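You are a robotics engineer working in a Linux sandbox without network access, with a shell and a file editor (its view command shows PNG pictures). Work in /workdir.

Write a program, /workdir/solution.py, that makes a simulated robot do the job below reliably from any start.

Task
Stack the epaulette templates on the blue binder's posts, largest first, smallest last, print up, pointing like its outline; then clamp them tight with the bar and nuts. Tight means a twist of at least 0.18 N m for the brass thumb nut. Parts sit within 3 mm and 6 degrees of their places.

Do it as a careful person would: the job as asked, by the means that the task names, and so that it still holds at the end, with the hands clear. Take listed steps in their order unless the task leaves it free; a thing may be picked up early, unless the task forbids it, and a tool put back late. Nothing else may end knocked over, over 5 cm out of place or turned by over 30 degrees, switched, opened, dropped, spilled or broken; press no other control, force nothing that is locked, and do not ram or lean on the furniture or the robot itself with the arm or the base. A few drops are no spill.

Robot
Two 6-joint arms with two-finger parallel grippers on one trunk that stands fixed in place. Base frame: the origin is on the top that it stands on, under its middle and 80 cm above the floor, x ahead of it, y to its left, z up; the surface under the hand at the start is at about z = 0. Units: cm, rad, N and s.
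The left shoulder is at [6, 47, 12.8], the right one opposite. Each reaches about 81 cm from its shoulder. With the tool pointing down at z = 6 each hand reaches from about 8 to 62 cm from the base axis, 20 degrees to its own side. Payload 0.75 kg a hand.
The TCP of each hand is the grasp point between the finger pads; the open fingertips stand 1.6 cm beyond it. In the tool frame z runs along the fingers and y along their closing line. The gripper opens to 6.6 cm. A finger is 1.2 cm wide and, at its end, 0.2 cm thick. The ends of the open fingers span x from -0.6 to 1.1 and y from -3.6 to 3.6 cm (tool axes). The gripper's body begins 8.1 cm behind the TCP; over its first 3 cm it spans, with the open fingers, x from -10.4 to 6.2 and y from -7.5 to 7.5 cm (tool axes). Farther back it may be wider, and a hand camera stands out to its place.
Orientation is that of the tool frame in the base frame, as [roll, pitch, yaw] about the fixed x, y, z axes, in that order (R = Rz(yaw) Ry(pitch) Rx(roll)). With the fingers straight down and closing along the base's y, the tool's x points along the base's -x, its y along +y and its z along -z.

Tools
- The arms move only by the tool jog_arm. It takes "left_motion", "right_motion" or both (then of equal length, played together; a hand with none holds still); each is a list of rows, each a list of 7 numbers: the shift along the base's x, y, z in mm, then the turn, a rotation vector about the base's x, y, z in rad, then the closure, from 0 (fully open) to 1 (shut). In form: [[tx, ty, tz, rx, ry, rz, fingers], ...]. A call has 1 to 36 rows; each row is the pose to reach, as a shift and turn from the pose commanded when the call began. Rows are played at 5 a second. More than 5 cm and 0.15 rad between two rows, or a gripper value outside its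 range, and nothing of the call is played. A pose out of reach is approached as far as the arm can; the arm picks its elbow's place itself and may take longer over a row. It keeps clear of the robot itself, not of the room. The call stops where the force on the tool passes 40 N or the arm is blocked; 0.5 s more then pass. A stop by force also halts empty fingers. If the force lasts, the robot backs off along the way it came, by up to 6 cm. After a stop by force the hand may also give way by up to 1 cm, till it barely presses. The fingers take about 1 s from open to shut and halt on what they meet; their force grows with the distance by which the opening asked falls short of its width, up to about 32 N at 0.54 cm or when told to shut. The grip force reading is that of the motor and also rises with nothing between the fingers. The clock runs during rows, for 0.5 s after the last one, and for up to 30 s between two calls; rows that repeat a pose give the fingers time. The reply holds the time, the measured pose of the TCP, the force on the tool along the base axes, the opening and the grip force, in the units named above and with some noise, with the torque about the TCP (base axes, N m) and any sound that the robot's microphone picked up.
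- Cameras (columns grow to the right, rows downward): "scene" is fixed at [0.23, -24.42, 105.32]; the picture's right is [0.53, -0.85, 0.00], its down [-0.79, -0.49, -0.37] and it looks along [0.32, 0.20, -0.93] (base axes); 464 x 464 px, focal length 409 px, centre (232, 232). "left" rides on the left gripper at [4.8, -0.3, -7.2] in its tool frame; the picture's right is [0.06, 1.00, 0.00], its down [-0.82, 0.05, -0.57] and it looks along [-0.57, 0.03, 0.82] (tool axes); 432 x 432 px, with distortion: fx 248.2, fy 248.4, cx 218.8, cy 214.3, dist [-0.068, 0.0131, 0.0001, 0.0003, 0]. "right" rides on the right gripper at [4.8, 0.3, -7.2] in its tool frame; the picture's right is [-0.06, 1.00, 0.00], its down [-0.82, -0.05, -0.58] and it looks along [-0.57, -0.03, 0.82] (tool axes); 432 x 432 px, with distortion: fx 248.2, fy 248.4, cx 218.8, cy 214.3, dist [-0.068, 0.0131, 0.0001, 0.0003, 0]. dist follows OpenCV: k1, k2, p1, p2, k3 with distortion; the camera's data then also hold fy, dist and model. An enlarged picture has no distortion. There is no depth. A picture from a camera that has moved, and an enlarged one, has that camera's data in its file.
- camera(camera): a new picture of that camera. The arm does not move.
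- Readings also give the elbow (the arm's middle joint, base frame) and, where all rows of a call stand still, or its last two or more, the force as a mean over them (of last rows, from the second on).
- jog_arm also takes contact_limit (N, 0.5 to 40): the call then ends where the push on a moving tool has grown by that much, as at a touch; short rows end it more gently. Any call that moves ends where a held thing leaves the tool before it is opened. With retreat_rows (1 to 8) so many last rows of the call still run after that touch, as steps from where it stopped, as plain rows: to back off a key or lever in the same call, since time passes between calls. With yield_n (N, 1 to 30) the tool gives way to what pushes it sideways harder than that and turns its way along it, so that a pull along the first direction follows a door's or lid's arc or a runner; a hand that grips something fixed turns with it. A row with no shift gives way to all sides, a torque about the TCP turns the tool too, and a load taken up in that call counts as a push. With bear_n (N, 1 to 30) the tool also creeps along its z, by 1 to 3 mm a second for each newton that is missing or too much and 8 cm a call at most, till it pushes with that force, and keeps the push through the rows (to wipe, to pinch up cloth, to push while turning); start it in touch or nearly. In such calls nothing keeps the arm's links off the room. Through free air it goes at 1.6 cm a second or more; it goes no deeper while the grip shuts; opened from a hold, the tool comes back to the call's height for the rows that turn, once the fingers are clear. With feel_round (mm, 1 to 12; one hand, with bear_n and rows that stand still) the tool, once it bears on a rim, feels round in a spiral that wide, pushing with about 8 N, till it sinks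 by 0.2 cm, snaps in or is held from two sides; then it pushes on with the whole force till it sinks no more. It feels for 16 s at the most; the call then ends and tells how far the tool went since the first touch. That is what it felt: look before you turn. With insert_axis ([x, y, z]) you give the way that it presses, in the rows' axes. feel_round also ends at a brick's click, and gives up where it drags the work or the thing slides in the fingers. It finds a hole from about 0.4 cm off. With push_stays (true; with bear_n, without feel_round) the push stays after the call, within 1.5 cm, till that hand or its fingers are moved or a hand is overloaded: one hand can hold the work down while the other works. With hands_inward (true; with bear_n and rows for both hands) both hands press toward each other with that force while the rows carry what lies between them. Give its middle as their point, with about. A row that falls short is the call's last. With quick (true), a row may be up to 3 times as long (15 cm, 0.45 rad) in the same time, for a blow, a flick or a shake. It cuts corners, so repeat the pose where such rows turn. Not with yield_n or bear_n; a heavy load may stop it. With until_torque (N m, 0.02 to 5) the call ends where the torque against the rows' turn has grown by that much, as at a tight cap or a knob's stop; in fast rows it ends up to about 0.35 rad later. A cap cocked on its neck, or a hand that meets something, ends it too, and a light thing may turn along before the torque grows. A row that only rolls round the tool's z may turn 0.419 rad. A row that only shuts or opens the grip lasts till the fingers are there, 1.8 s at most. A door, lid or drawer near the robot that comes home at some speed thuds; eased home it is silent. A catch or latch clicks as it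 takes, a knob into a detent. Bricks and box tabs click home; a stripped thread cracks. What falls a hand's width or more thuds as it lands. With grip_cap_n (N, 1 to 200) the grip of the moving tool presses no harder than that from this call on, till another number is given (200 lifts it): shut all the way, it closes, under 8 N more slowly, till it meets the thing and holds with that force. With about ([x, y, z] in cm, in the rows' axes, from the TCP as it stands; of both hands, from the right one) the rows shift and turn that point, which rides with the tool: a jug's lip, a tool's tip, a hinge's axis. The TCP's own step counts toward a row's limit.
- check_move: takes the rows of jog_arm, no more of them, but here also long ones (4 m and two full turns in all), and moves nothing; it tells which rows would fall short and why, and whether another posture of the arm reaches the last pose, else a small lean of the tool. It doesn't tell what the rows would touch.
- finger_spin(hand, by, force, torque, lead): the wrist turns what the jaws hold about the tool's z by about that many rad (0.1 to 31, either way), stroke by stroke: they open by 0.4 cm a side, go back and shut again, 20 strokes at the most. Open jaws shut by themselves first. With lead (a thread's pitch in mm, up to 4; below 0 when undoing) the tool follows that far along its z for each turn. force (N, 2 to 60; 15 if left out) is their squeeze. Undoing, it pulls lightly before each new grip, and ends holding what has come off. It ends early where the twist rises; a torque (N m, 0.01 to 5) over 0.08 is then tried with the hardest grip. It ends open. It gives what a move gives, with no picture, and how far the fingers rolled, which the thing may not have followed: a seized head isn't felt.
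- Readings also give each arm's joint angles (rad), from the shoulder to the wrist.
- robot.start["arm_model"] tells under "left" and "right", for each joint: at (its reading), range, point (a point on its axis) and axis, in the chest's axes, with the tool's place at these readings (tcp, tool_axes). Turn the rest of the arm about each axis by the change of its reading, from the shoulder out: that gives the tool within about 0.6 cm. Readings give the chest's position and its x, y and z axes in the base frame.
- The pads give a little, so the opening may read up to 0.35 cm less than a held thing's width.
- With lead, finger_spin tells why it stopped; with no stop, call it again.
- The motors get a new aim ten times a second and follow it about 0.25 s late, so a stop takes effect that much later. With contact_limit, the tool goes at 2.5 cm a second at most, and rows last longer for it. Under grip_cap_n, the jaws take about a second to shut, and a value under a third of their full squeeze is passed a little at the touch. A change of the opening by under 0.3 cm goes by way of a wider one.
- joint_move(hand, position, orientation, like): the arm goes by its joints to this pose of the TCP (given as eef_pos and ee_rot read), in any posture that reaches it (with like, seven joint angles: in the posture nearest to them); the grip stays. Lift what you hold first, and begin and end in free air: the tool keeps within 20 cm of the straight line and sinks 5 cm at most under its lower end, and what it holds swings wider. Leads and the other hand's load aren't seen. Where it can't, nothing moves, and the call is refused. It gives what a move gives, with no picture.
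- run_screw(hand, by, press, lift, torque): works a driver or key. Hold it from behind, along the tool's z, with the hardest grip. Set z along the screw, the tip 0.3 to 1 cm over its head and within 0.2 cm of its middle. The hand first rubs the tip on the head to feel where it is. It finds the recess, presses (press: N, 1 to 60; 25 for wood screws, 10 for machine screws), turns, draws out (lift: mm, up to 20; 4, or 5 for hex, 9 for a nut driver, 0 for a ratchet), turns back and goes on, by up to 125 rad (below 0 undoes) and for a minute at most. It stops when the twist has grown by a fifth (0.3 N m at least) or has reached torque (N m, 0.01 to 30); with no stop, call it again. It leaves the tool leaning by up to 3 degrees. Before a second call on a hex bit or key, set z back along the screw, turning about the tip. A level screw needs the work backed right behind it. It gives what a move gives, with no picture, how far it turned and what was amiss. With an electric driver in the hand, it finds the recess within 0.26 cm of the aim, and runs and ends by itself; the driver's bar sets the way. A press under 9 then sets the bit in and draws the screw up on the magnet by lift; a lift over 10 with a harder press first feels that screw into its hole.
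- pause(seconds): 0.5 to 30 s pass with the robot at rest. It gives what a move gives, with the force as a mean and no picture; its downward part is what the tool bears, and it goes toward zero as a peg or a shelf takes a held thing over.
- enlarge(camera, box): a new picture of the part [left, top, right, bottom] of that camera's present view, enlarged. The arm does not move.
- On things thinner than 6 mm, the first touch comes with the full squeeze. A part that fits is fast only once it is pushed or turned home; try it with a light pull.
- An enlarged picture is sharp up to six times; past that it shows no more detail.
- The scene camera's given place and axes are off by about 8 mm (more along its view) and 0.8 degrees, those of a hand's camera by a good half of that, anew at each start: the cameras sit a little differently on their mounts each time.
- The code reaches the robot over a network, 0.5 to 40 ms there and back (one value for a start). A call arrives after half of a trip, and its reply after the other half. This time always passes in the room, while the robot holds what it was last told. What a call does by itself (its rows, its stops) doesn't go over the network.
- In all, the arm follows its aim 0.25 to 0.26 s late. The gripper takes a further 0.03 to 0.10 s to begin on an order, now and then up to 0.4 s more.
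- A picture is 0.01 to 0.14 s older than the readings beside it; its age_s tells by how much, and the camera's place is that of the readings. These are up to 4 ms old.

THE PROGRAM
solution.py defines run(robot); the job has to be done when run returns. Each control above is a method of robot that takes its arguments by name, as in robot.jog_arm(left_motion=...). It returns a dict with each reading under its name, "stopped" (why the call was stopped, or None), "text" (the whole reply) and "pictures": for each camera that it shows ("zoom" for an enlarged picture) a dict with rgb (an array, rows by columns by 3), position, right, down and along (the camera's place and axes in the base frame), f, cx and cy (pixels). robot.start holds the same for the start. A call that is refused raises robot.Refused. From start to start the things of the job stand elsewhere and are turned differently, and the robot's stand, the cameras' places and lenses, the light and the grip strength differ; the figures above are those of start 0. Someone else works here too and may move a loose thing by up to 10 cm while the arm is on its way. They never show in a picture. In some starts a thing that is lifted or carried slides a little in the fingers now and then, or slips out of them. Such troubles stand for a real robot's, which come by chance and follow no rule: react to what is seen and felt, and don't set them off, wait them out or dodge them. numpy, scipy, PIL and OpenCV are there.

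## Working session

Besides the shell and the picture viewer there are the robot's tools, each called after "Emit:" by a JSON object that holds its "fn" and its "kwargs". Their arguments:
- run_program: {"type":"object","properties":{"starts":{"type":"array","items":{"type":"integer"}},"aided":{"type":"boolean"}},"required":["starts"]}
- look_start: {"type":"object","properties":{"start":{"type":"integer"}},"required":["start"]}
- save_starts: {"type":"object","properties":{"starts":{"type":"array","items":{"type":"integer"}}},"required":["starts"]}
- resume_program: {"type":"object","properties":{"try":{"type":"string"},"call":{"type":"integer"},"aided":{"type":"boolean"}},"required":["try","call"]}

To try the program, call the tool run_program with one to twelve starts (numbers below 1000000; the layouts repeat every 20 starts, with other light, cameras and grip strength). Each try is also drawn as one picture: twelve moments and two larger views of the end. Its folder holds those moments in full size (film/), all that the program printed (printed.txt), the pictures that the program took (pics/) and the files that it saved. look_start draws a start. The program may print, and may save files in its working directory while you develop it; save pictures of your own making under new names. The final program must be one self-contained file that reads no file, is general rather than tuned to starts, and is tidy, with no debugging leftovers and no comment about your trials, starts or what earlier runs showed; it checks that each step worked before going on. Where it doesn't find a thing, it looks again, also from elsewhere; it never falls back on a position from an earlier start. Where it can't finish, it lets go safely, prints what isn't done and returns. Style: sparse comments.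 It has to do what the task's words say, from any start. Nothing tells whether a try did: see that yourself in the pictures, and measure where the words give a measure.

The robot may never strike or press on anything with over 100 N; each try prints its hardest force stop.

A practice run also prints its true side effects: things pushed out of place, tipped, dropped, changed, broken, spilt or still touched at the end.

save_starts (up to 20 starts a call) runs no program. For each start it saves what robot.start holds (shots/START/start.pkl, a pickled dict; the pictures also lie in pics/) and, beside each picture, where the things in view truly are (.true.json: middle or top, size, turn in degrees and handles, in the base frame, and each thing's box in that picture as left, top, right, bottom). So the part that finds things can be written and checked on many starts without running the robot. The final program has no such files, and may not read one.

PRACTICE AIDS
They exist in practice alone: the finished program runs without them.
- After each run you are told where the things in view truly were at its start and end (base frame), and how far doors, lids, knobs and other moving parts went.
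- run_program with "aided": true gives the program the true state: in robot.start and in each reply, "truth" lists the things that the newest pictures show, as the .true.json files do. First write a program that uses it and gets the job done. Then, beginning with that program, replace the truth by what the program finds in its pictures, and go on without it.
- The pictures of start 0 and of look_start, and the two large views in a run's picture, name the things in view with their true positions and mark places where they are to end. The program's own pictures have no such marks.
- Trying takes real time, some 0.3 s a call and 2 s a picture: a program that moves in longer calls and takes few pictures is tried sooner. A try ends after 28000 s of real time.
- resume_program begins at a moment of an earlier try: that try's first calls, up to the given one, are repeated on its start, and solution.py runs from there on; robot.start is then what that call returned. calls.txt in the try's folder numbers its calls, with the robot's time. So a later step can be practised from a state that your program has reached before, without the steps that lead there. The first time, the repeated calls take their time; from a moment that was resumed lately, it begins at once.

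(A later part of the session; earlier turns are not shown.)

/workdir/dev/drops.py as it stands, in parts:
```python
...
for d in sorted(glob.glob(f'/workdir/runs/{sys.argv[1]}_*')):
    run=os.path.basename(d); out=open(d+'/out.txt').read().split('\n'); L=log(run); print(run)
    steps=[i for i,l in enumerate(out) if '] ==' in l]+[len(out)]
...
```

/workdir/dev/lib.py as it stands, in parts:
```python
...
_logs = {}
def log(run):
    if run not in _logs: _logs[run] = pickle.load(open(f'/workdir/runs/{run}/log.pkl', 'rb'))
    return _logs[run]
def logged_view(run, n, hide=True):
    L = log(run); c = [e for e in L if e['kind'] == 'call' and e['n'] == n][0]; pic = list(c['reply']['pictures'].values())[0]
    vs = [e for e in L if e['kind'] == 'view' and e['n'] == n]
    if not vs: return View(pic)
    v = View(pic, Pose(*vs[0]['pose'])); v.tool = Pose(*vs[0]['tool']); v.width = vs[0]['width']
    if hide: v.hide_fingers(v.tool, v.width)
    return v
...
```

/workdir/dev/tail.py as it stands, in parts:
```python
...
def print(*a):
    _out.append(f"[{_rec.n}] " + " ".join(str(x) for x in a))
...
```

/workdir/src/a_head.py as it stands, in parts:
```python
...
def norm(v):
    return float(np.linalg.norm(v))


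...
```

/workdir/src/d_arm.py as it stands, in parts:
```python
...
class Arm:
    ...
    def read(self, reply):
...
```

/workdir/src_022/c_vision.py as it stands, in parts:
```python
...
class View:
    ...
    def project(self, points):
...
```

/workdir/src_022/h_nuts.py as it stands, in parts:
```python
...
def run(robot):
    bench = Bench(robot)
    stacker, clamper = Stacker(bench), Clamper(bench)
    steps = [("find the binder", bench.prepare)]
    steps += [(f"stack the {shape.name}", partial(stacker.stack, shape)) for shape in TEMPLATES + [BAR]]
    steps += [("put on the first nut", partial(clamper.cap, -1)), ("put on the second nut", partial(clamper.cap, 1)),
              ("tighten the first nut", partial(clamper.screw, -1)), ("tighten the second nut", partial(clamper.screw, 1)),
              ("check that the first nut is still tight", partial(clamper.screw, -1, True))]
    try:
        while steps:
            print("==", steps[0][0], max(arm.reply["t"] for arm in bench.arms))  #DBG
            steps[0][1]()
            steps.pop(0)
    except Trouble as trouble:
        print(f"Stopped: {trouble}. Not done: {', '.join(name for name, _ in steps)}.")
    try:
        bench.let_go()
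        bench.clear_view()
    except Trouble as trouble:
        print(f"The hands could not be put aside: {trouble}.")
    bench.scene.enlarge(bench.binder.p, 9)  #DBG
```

```bash
cd /workdir && cat dev/views.py; python3 dev/views.py /tmp/o.png 4 024_start59:675 678 024_start61:753 757 024_start78:609 612 024_start45:563 568
```

```text
# python3 dev/views.py out RUN:N [RUN:N ...]  -> montage of logged pictures (call numbers as in out.txt)
import sys, pickle, cv2, numpy as np
cache = {}
def pic(run, n):
    if run not in cache: cache[run] = pickle.load(open(f'/workdir/runs/{run}/log.pkl', 'rb'))
    e = [e for e in cache[run] if e['kind'] == 'call' and e['n'] >= n and e['name'] in ('camera', 'enlarge')][0]
    return list(e['reply']['pictures'].values())[0]
if __name__ == '__main__':
    ims = []; run = None
    for a in sys.argv[3:]:
        if ':' in a: run, a = a.split(':')
        im = cv2.resize(np.ascontiguousarray(pic(run, int(a))['rgb'][..., ::-1]), (432, 432)); cv2.putText(im, f'{run[4:]}:{a}', (4, 14), 0, .5, (0, 255, 0)); ims.append(im)
    c = int(sys.argv[2]); ims += [0 * ims[0]] * (-len(ims) % c)
    cv2.imwrite(sys.argv[1], np.vstack([np.hstack(ims[i:i + c]) for i in range(0, len(ims), c)]))
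```

View /tmp/o.png

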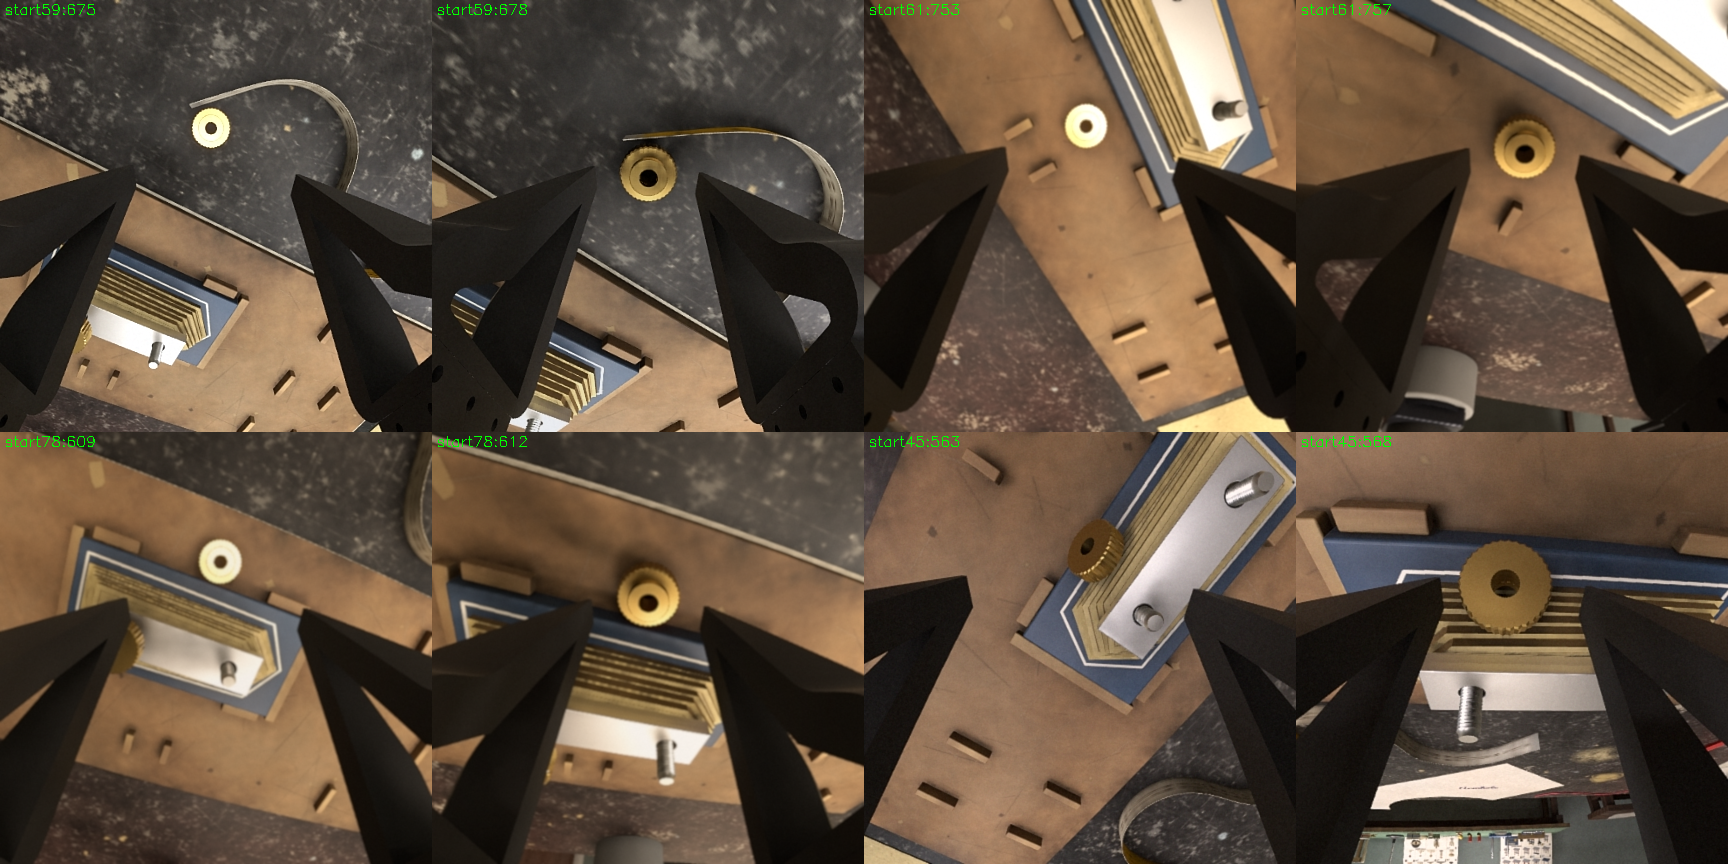

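```bash
cd /workdir
cat > /tmp/a.py <<'E'
exec(open('dev/lib.py').read())
ims=[]
for run,n in (('59',678),('61',757),('78',612),('45',563),('45',568),('69',785),('63',986),('60',690),('62',750)):
    r='024_start'+run; L=log(r)
    if run in('60','62'):
        best=None
        for e in L:
            if e['kind']=='call' and e['name']=='camera' and e['n']>640 and 'left' in e['reply']['pictures']:
                for t in e['reply'].get('truth',[]):
                    if 'nut' in t['name'] and t['centre'][2]<4:
                        d=norm(np.array(t['centre'])-e['reply']['pictures']['left']['position'])
                        if best is None or d<best[0]: best=(d,e['n'])
        n=best[1]
    e=[e for e in L if e['kind']=='call' and e['n']==n][0]
    ts=[t for t in e['reply']['truth'] if 'nut' in t['name']]
    v=logged_view(r,n)
    t=min(ts,key=lambda t:t['centre'][2]>5 or norm(v.project(t['centre'])-216)/1e3)
    print(run,n,{k:t[k] for k in t if k not in('name',)})
    c=v.project(t['centre']); s=2.6*248/norm(v.pose.p-t['centre'])
    im=cv2.getRectSubPix(v.rgb,(int(2*s),int(2*s)),tuple(c)).clip(0,255).astype(np.uint8)[...,::-1]
    ims.append(cv2.resize(im,(400,400),interpolation=cv2.INTER_CUBIC)); _logs.clear()
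ims.append(0*ims[0])
cv2.imwrite('/tmp/o.png',np.vstack([np.hstack(ims[:5]),np.hstack(ims[5:])]))
E
python3 /tmp/a.py
```

```text
59 678 {'centre': [49.9, 9.6, 0.7], 'size': [2.8, 2.8, 1.4], 'yaw': -45.0, 'tilt': 180, 'foot_top_z': [0.0, 1.4]}
61 757 {'centre': [27.9, 3.5, 1.6], 'size': [2.8, 2.8, 1.4], 'yaw': -105.0, 'tilt': 180, 'foot_top_z': [0.9, 2.3]}
78 612 {'centre': [39.9, 8.4, 1.6], 'size': [2.8, 2.8, 1.4], 'yaw': 40.0, 'tilt': 180, 'foot_top_z': [0.9, 2.3]}
45 563 {'centre': [31.3, 7.1, 3.4], 'size': [2.8, 2.8, 1.4], 'yaw': -35.0, 'tilt': 54, 'foot_top_z': [1.5, 5.3]}
45 568 {'centre': [31.3, 7.1, 3.4], 'size': [2.8, 2.8, 1.4], 'yaw': -35.0, 'tilt': 54, 'foot_top_z': [1.5, 5.3]}
69 785 {'centre': [39.3, 3.3, 1.1], 'size': [2.8, 2.8, 1.4], 'yaw': -73.0, 'tilt': 37, 'foot_top_z': [-0.5, 2.7]}
63 986 {'centre': [39.0, 20.6, 1.2], 'size': [2.8, 2.8, 1.4], 'yaw': -129.0, 'tilt': 47, 'foot_top_z': [-0.7, 3.1]}
60 663 {'centre': [44.8, 22.7, 1.4], 'size': [2.8, 2.8, 1.4], 'yaw': -20.0, 'tilt': 90, 'foot_top_z': [-0.6, 3.4]}
62 662 {'centre': [46.6, 26.2, 0.7], 'size': [2.8, 2.8, 1.4], 'yaw': 31.0, 'tilt': 0, 'foot_top_z': [0.0, 1.4]}
```

View /tmp/o.png

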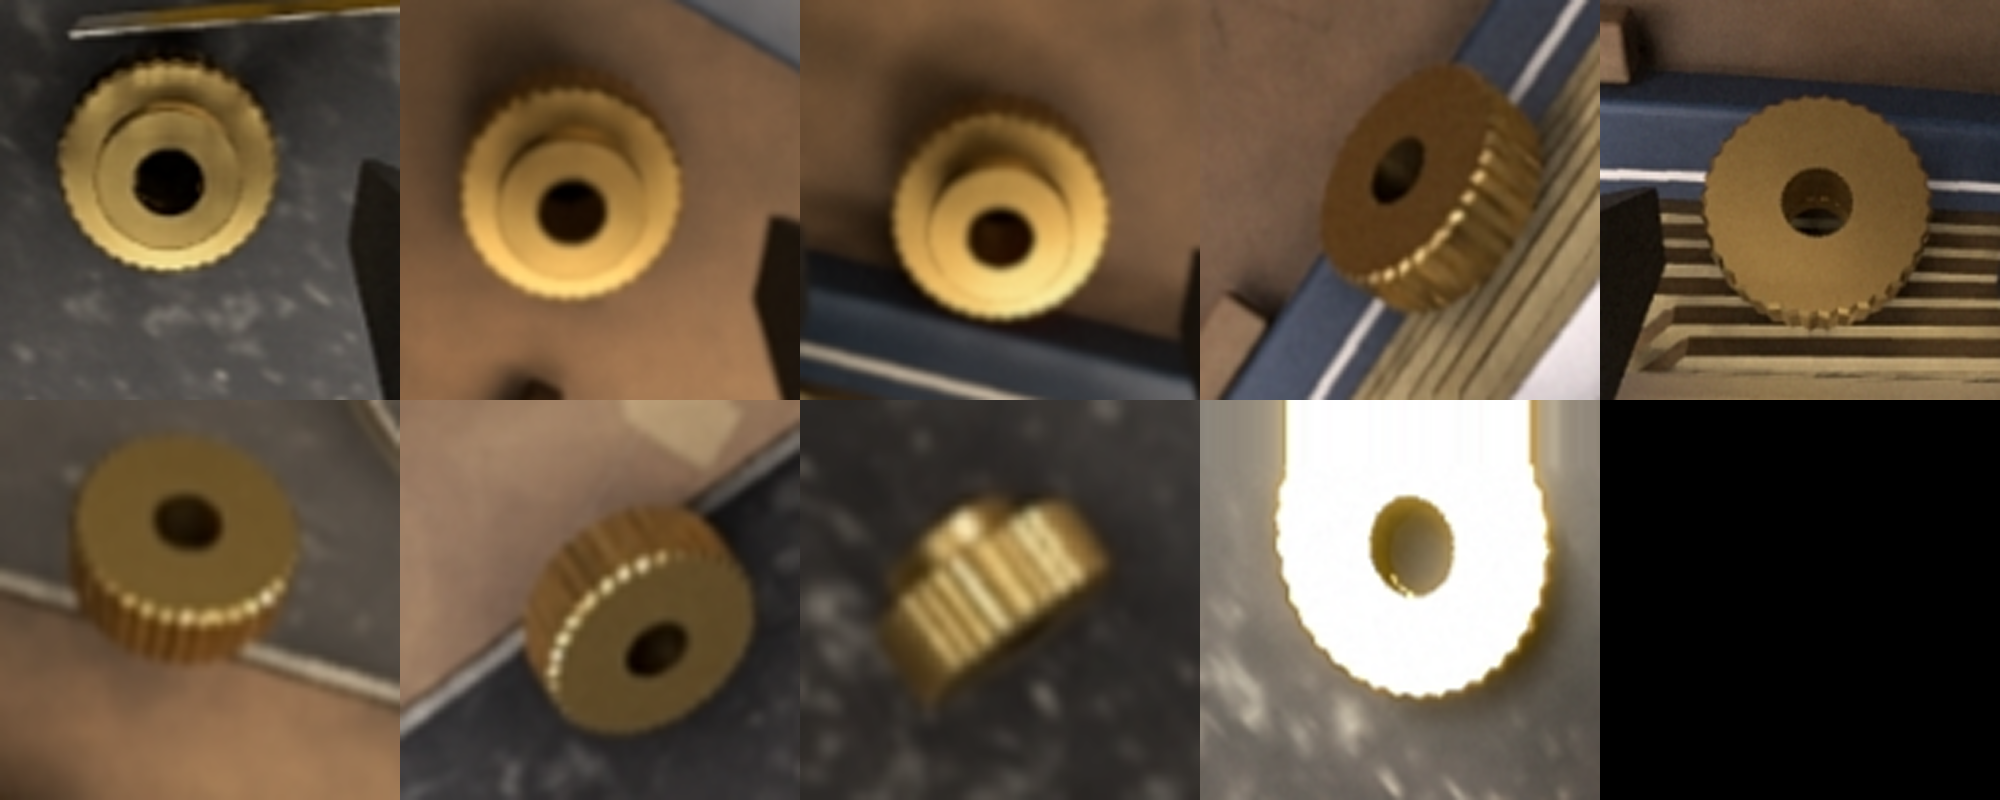

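```bash
cd /workdir && cat > /tmp/a.py <<'E'
exec(open('dev/lib.py').read())
import os
for d in sorted(glob.glob('runs/024_*')):
    r=os.path.basename(d); L=log(r); out=open(d+'/out.txt').read().split('\n'); seen=[]
    first=[int(l[1:l.index(']')]) for l in out if 'first nut' in l and '==' in l][0]
    for e in L:
        if e['kind']=='call' and e['n']<first+6:
            for t in e['reply'].get('truth',[]):
                if 'nut' in t['name'] and all(norm(np.array(t['centre'])-c)>.3 for c in seen):
                    seen.append(np.array(t['centre']))
                    if len(seen)>2: print(r,e['n'],first,t['centre'],t['tilt'],[l for l in out if '==' in l and int(l[1:l.index(']')])<=e['n']][-1],seen[:2])
    _logs.clear()
E
python3 /tmp/a.py; f() { grep -v "trim\|gap\|holes\|  down\|wiggle" runs/024_start$1/out.txt | awk -F'[][]' -v a=$2 -v b=$3 '$2>=a && $2<=b' | cut -c1-140; }; f 72 108 175; echo; f 74 50 100; echo;  f 63 190 240; echo; f 63 440 475
```

```text
024_start72 433 671 [25.3, 7.2, 1.6] 0 [381] == stack the template L 586.5 [array([26.2,  8. ,  1.6]), array([21.1, -9.2,  1.6])]
[108]   binder right 0.74 1.00 [ 0.1  0.2  1.4 -0.8 -0.  -0.1]
[108]   placed 0.53 0.80 beneath 0.99 0.93 hanging 0.31
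[113]   noted template 2XL [ 26.98 -21.27   1.98] -99 4 False
[119]   level template 2XL 0.87 askew 0.88
[119]   sight template 2XL 0.87 1.00 [ 27.09 -21.33   2.29] [-98.4   3. ]
[122]   sight template 2XL 0.95 0.87 [ 27.09 -21.34   2.24] [-98.4   4.2]
[124]   at grasp [ 0.8  0.1  3.5 -0.7  1.5  0.3] [-3.  -3.5 12.7]
[125]   width 4.82 4.852631578947369 22.0
[129]   held 0.35 0.77 [-5.5 -0.1 -3.   0.7 -6.8  0.2] label 0.56
[129] TROUBLE the template 2XL is not seen in the hand
[138]   binder right 0.74 1.00 [-0.   0.6  1.  -0.9 -0.2 -0. ]
[138]   placed 0.55 0.80 beneath 1.00 0.96 hanging 0.30
[142]   noted template 2XL [ 27.16 -21.37   1.94] -100 4 False
[146]   plan right False 0.25
[149]   sight template 2XL 0.96 1.00 [ 27.31 -21.41   2.29] [-99.    3.7]
[150]   plan right False 0.25
[152]   sight template 2XL 0.93 0.87 [ 27.25 -21.41   2.22] [-99.    4.6]
[155]   at grasp [ 1.2  1.1  3.1 -0.6  0.8  0.5] [-4.3 -5.5 17.7]
[156]   width 4.8 4.852631578947369 21.6
[160]   held 0.18 0.85 [ 3.3 -0.4  0.  -0.4  4.8  0.6] label 0.27
[160] TROUBLE the template 2XL is not seen in the hand
[169]   binder right 0.74 1.00 [-0.1  0.5  0.7 -0.8 -0.2 -0. ]
[169]   placed 0.55 0.80 beneath 1.00 0.95 hanging 0.30
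[173]   noted template 2XL [ 27.58 -20.74   1.96] -100 4 False

[53]   binder left 1.00 0.95 [-0.1  0.2 -0.1 -0.1 -0.   0. ]
[53]   placed 0.00 0.19 beneath 0.00 0.00 hanging 0.22
[56]   noted template 3XL [35.95 37.46  2.23] -83 3 False
[63]   sight template 3XL 0.99 0.97 [35.65 37.26  2.35] [-83.1   4.1]
[66]   sight template 3XL 0.92 0.87 [35.65 37.24  2.39] [-83.    4.6]
[69]   at grasp [ 0.7 -1.9  2.3  0.6  1.4 -0.2] [-6.5  1.6 17. ]
[70]   width 5.09 5.155 23.5
[74]   held 0.37 0.71 [-1.9  1.  -2.5  2.3 -0.7  0.3] label 0.36
[74] TROUBLE the template 3XL is not seen in the hand
[83]   binder left 1.00 0.96 [ 0.1 -0.2 -0.  -0.2 -0.  -0. ]
[83]   placed 0.00 0.20 beneath 0.00 0.00 hanging 0.20
[86]   noted template 3XL [36.05 37.38  2.23] -83 3 False
[91]   plan left False 0.25
[94]   sight template 3XL 0.99 1.00 [35.75 37.17  2.38] [-83.1   4.4]
[95]   plan left False 0.25
[97]   sight template 3XL 0.93 0.91 [35.75 37.15  2.39] [-83.1   4.7]
[99]   at grasp [ 0.3  0.2  2.3  0.2  0.8 -0.2] [-5.4  2.9 13.1]
[100]   width 5.09 5.155 23.5

[190]   noted template L [37.57 -7.6   1.33] -97 2 False
[200]   plan left True 0.25
[203]   level template XL 0.82 askew 0.81
[203]   sight template XL 0.82 1.00 [18.94 35.93  1.18] [-90.    0.7]
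[215]   plan left True 0.25
[217]   level template XL 0.70 askew 0.70
[217]   sight template XL 0.70 1.00 [18.91 35.53  1.37] [-90.    1.3]
[217] TROUBLE the template XL does not show its print
[220]   binder left 0.87 0.95 [ 0.2  0.2 -0.1 -0.4 -0.4 -0. ]
[220]   placed 0.54 0.20 beneath 1.00 0.97 hanging 0.40
[223]   noted template L [18.76 35.99  1.86] -90 0 False
[235]   plan left True 0.25
[238]   level template XL 0.82 askew 0.83
[238]   sight template XL 0.82 1.00 [18.9  35.92  1.22] [-90.    0.6]

[440]   plan right False 0.55
[442]   sight template XL 1.00 1.00 [34.33 -7.83  1.87] [-89.6   0.1]
[444]   at grasp [-0.7 -0.   0.2 -0.8  0.5  0.5] [-0.1  0.4  1.2]
[445]   width 4.46 4.550000000000001 32.8
[449]   held 1.00 0.98 [ 0.1  0.5 -0.1  0.5  0.2 -0.4] label 0.97
[456]   held 1.00 0.98 [-0.  -0.   0.2  0.1 -1.3  0. ] label 0.97
[459]   held 1.00 0.98 [ 0.  0. -0. -0. -0.  0.] label 0.97
[466]   held 1.00 0.98 [-0.   0.   0.  -0.  -0.1  0. ] label 0.97
[471]   held 1.00 0.98 [-0. -0. -0. -0. -0.  0.] label 0.97
[475]   binder right 0.94 1.00 [-0.5 -0.7  0.8  0.   0.1 -0.3]
[475]   placed 0.99 0.97 beneath 0.55 0.23 hanging 0.72
[475] == stack the template L 527.9
```

```bash
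cd /workdir && cat > /tmp/a.py <<'E'
exec(open('dev/lib.py').read())
r='024_start62'; L=log(r); seen=[]
for e in L:
    if e['kind']=='call':
        for t in e['reply'].get('truth',[]):
            if 'nut' in t['name'] and all(norm(np.array(t['centre'])-c)>.3 for c in seen):
                seen.append(np.array(t['centre'])); print(r,e['n'],t['centre'],t['tilt'])
E
python3 /tmp/a.py;  f() { grep -v "trim\|gap\|holes\|  down\|wiggle" runs/024_start$1/out.txt | awk -F'[][]' -v a=$2 -v b=$3 '$2>=a && $2<=b' | cut -c1-140; }; f 62 620 680; f 63 180 192;  f 63 476 520; python3 dev/views.py /tmp/o.png 4 024_start72:122 129 024_start74:66 74 024_start63:190 203 217 024_start61:75
```

```text
024_start62 5 [48.9, 31.3, 0.7] 0
024_start62 5 [30.5, 19.9, 1.6] 0
024_start62 651 [24.4, 27.2, 2.3] 90
024_start62 662 [46.6, 26.2, 0.7] 0
024_start62 691 [34.5, 12.1, 8.8] 1
024_start62 697 [34.6, 12.1, 6.7] 0
[623]   held 0.89 0.86 [-0.1  0.   0.2 -0.4  0.9 -0.1] label 0.00
[626]   binder left 0.80 0.93 [ 0.1  0.5  0.6  0.7 -0.5  0.1]
[626]   placed 0.91 0.00 beneath 0.15 0.08 hanging 0.00
[626] == put on the first nut 837.2
[628]   noted thumb nut [29.73 20.26  1.4 ] -0 0 False
[632]   noted thumb nut [48.68 31.12  2.3 ] -0 0 False
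[635]   nut 1.00 1.00 [30.06 19.83  2.29] 0
[636]   plan left 0.0 0.07
[639]   near 0.97 1.00 [-0.5 -0.8 -0.1 -0.  -0.   0. ]
[643]   at grasp [ 0.7  0.7 -2.2  1.7  0.9 -0. ] [-0.3 -0.2  0.7]
[644]   width 2.65 2.68 33.4
[647] DROP at [29.35 17.44  7.62]
[647] TROUBLE dropped on purpose
[655]   noted thumb nut [48.68 31.12  2.3 ] -0 0 False
[658]   nut 1.00 1.00 [48.54 31.09  1.4 ] 0
[659]   plan left 0.0 0.15
[662]   near 0.56 1.00 [ 3.4 -1.7 -0.  -0.   0.  -0. ]
[662] TROUBLE the nut is not where it was
[666]   noted thumb nut [22.55 28.53  2.26] -4 31 False
[668]   noted thumb nut [56.86 21.67  2.3 ] -29 69 False
[669]   noted thumb nut [46.42 25.87  2.31] -1 11 False
[677]   nut 1.00 1.00 [46.21 25.98  1.39] 0
[678]   plan left 0.0 0.16
[184]   binder left 0.89 1.00 [ 0.3 -0.1  0.3 -0.4 -0.6 -0.2]
[184]   placed 0.41 0.21 beneath 1.00 0.95 hanging 0.21
[190]   noted template L [37.57 -7.6   1.33] -97 2 False
[484]   plan left True 0.25
[487]   sight template L 1.00 1.00 [18.91 36.05  2.25] [-90.2   0.8]
[495]   plan left True 0.25
[497]   sight template L 1.00 1.00 [18.89 36.    2.22] [-90.2   0.8]
[501]   at grasp [ 0.  -0.4  0.   0.9  1.1  0.4] [-0.6  1.5 -0.3]
[502]   width 4.16 4.247058823529411 33.2
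[505] DROP at [18.   36.89  6.23]
[505] TROUBLE dropped on purpose
[509]   binder left 0.87 1.00 [-0.8 -0.5  0.4 -0.1 -0.3 -0.2]
[509]   placed 0.41 0.26 beneath 1.00 0.97 hanging 0.18
[513]   noted template L [18.11 36.69  1.85] -105 0 False
```

View /tmp/o.png

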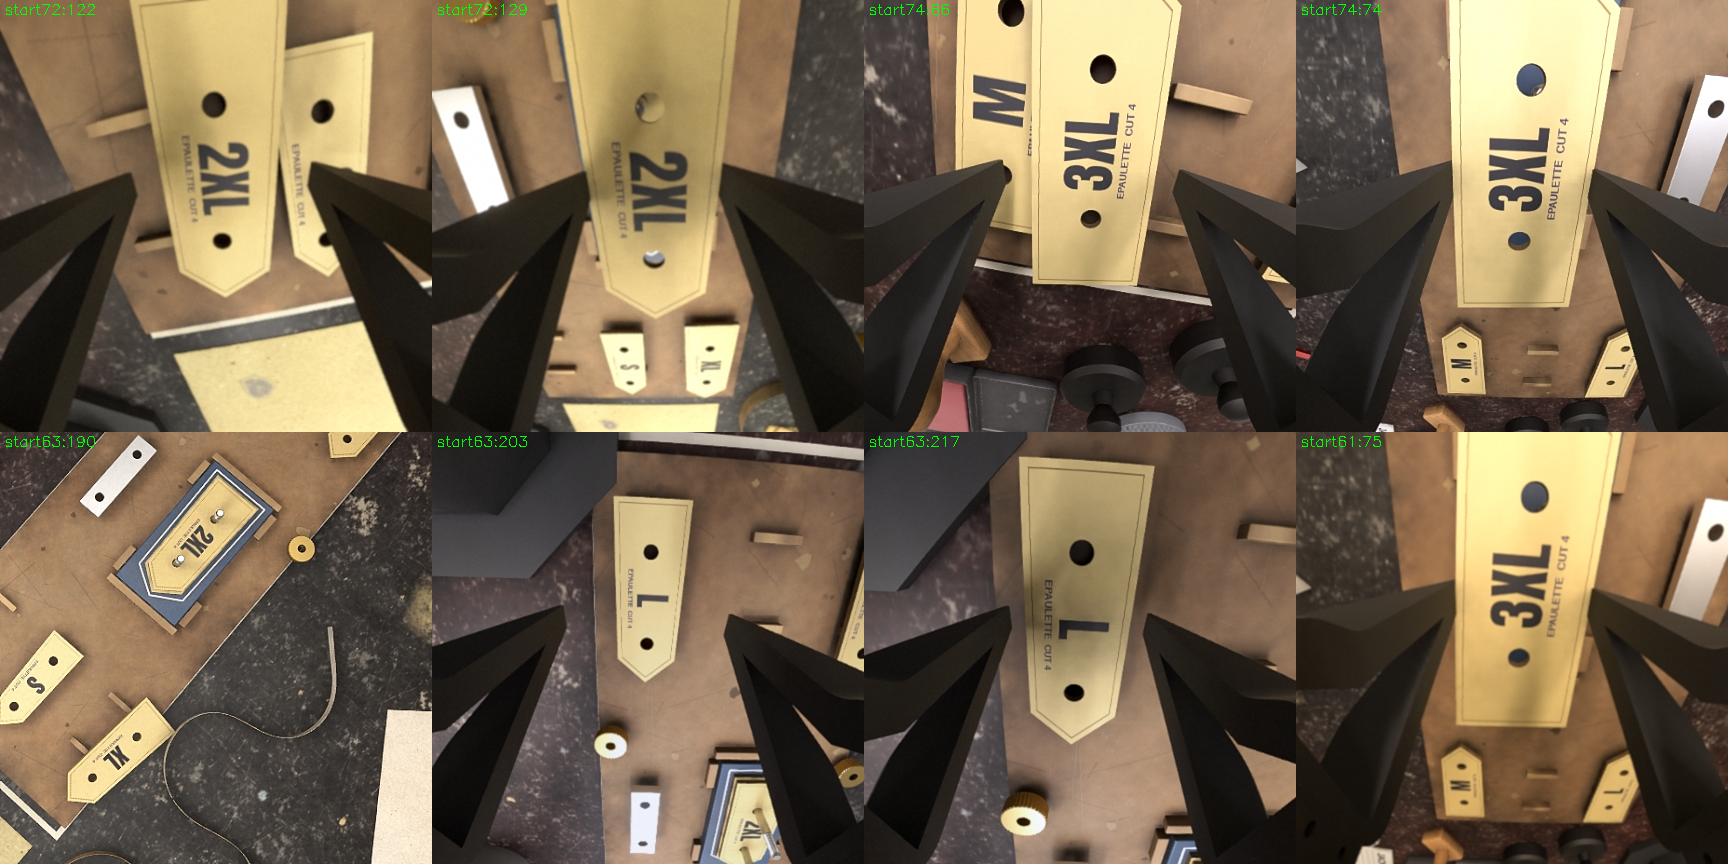

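```bash
cd /workdir && ls && wc -l src/*.py && cat src/a_head.py src/b_shapes.py
```

```text
dev
pics
runs
shots
solution.py
src
src_022
start0
   94 src/a_head.py
  115 src/b_shapes.py
  200 src/c_vision.py
  332 src/d_arm.py
  156 src/e_find.py
  259 src/f_job.py
  267 src/g_flats.py
  293 src/h_nuts.py
 1716 total
"""Stack the epaulette templates on the binder's posts and clamp them with the bar and nuts.

Lengths are in cm. A flat part's frame has its origin on the top face, midway between the holes,
with x toward the point and z up.
"""
from collections import Counter
from contextlib import suppress
from copy import copy
from functools import partial
from itertools import product

import cv2
import numpy as np
from scipy.ndimage import gaussian_filter1d, map_coordinates
from scipy.spatial.transform import Rotation

UP = np.array([0.0, 0.0, 1.0])
DOWN = np.diag([-1.0, 1.0, -1.0])

BOARD_Z, PAD_Z, PLATE_Z, POST_Z = 0.9, 1.7, 2.1, 6.9
SHOULDER_Z = 5.1  # Here the posts widen from thread to shaft.
HOLE_X = 3.0
SIZES = ["3XL", "2XL", "XL", "L", "M", "S"]
NUT_RADIUS, NUT_HEIGHT, NUT_BORE = 1.34, 1.4, 0.4
# Sideways shifts to try in turn where a part doesn't go on.
SEEKING = 0.15 * np.array([(0, 0), (0, 0), (0, 1), (0, -1), (1, 0), (-1, 0)])


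class Trouble(Exception):
    """A step did not work."""


class Lost(Trouble):
    """A part was not found anywhere."""


class OutOfReach(Trouble):
    """No grasp reaches both a part and its goal."""


def turn(v):
    return cv2.Rodrigues(np.asarray(v, float))[0]


def rotvec(R):
    return Rotation.from_matrix(R).as_rotvec()


def norm(v):
    return float(np.linalg.norm(v))


class Pose:
    def __init__(self, p=(0, 0, 0), R=None):
        self.p = np.array(p, float)
        self.R = np.eye(3) if R is None else R

    def __matmul__(self, other):
        return Pose(self.R @ other.p + self.p, self.R @ other.R)

    def __call__(self, points):
        return np.asarray(points, float) @ self.R.T + self.p

    def inv(self):
        return Pose(-self.R.T @ self.p, self.R.T)

    def raised(self, dz):
        return Pose(self.p + dz * UP, self.R)

    def nudged(self, d):
        """Shifted by d[:3] and turned about its origin by d[3:], in the outer frame's axes."""
        return Pose(self.p + d[:3], turn(d[3:]) @ self.R)

    def minus(self, other):
        return np.r_[self.p - other.p, rotvec(self.R @ other.R.T)]

    @property
    def yaw(self):
        return float(np.arctan2(self.R[1, 0], self.R[0, 0]))

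    @property
    def tilt(self):
        return float(np.arccos(np.clip(self.R[2, 2], -1, 1)))


def level(x, y, z, yaw=0.0):
    return Pose((x, y, z), turn(yaw * UP))


def pointing_down(yaw, lean=0.0):
    """Tool axes with the camera looking toward yaw; leaning brings the camera overhead."""
    return turn(yaw * UP) @ turn((0, lean, 0)) @ DOWN


# ---------------------------------------------------------------- shapes

def polygon_edges(corners, least, step=0.25):
    points, normals = [], []
    for a, b in zip(corners, np.roll(corners, -1, 0)):
        length = norm(b - a)
        d = (b - a) / length
        for s in np.linspace(step, length - step, max(int(length / step) - 1, least)):
            points.append([*(a + s * d), 0])
            normals.append([d[1], -d[0], 0])
    return np.array(points), np.array(normals)


def circle_edges(x, radius, count, z=0.0):
    a = np.arange(count) * 2 * np.pi / count
    normals = np.c_[np.cos(a), np.sin(a), 0 * a]
    return radius * normals + (x, 0, z), normals


def pentagon(back, shoulder, tip, back_half, shoulder_half):
    return np.array([[back, -back_half], [shoulder, -shoulder_half], [tip, 0],
                     [shoulder, shoulder_half], [back, back_half]])


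def rectangle(x, y):
    return np.array([[-x, -y], [x, -y], [x, y], [-x, y]])


def inset(corners, by):
    d = np.roll(corners, -1, 0) - corners
    inward = np.c_[-d[:, 1], d[:, 0]] / np.linalg.norm(d, axis=1)[:, None]
    before = np.roll(inward, 1, 0)
    return corners + by * (inward + before) / (1 + (inward * before).sum(1))[:, None]


class Edges:
    """A model to fit to pictures. Edges fainter than this share of its strong ones don't count."""
    faint, line, shiny = 0.2, 0.0, False


class Shape(Edges):
    """Edge points of a flat face. The colour mix falls along the normals, or peaks on a line that wide."""

    def __init__(self, name, corners, mix, thickness=0.0, hole=0.0, line=0.0, shiny=False, least=0):
        self.name, self.corners, self.mix = name, corners, np.float32(mix)
        self.thickness, self.line, self.shiny = thickness, line, shiny
        self.points, self.normals = polygon_edges(corners, least)
        for x in (-HOLE_X, HOLE_X) if hole else ():
            points, normals = circle_edges(x, hole, 20)
            self.points, self.normals = np.r_[self.points, points], np.r_[self.normals, -normals]
        self.tangents = np.cross(UP, self.normals)
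        self.width = float(np.interp(0, corners[:2, 0], -2 * corners[:2, 1]))
        self.underside = np.c_[corners, np.full(len(corners), -thickness)]
        self.mark = self

    def tone(self, view, pose):
        return view.rgb @ self.mix


class Nut(Edges):
    """The nut's face. It mirrors the light, so any change of colour counts as its edge."""
    name, width, thickness, faint = "thumb nut", 2 * NUT_RADIUS, NUT_HEIGHT, 0.08

    def __init__(self):
        (rim, outward), (bore, inward) = circle_edges(0, NUT_RADIUS, 40), circle_edges(0, NUT_BORE, 24)
        self.points, self.normals = np.r_[rim, bore], np.r_[outward, -inward]
        self.tangents = np.cross(UP, self.normals)
        self.face = np.r_[circle_edges(0, 0.75, 16)[0], circle_edges(0, 1.0, 16)[0]]

    def tone(self, view, pose):
        return 70 * np.log(view.rgb + 25)


def template_shape(k):
    half, side = 6.9 - 0.3 * k, 2.75 - 0.15 * k
    corners = pentagon(-half, half - 1.8, half, side, side - 0.3)
    shape = Shape(f"template {SIZES[k]}", corners, (0, 1, 0), 0.4, 0.45)
    shape.mark = Shape("printed border", inset(corners, 0.305), (-0.6, -0.6, 0), line=0.04, least=28)
    return shape


PLATE = Shape("binder", rectangle(8, 4), (-1, 0, 1))
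OUTLINE = Shape("binder outline", pentagon(-7.31, 5.47, 7.25, 3.22, 2.91), (1, 0, 0), line=0.22)
TEMPLATES = [template_shape(k) for k in range(len(SIZES))]
BAR = Shape("clamp bar", rectangle(4.66, 1.275), (-0.5, 0, 1), 0.8, 0.48, shiny=True)
BAR.mark = Shape("bar over the templates", rectangle(4.65, 1.27), (-0.8, 0, 1), 0.8, 0.48, shiny=True)
NUT = Nut()

TIP_X, TIP_Z, TIP_HALF, TIP_THICKNESS = 0.33, 1.645, 0.5, 0.2


def finger_contour(width, side):
    """Corners of a finger as the hand's camera sees it, in the tool frame."""
    corners = np.array([[1.36, 1.31, -1], [0.825, 0.165, TIP_Z], [0.825, 0, TIP_Z],
                        [-0.17, 0, TIP_Z], [-1.09, 0.25, -1]])
    return (corners + (0, width / 2, 0)) * (1, side, 1)


class Fingers(Edges):
    def __init__(self, width):
        points, normals, tangents = [], [], []
        for side in (-1, 1):
            c = finger_contour(width, side)
            for a, b, inward, spots in ((c[0], c[1], (-1, 0, 0), np.linspace(0, 0.9, 12)),
                                        (c[2], c[3], (0, side, 0), np.linspace(0.25, 0.75, 6)),
                                        (c[3], c[4], (0, side, 0), np.linspace(0.1, 1, 12))):
                points += [a + s * (b - a) for s in spots]
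                normals += [inward] * len(spots)
                tangents += [(b - a) / norm(b - a)] * len(spots)
        self.points, self.normals, self.tangents = np.array(points), np.array(normals, float), np.array(tangents)

    def tone(self, view, pose):
        return view.rgb.mean(2)
```

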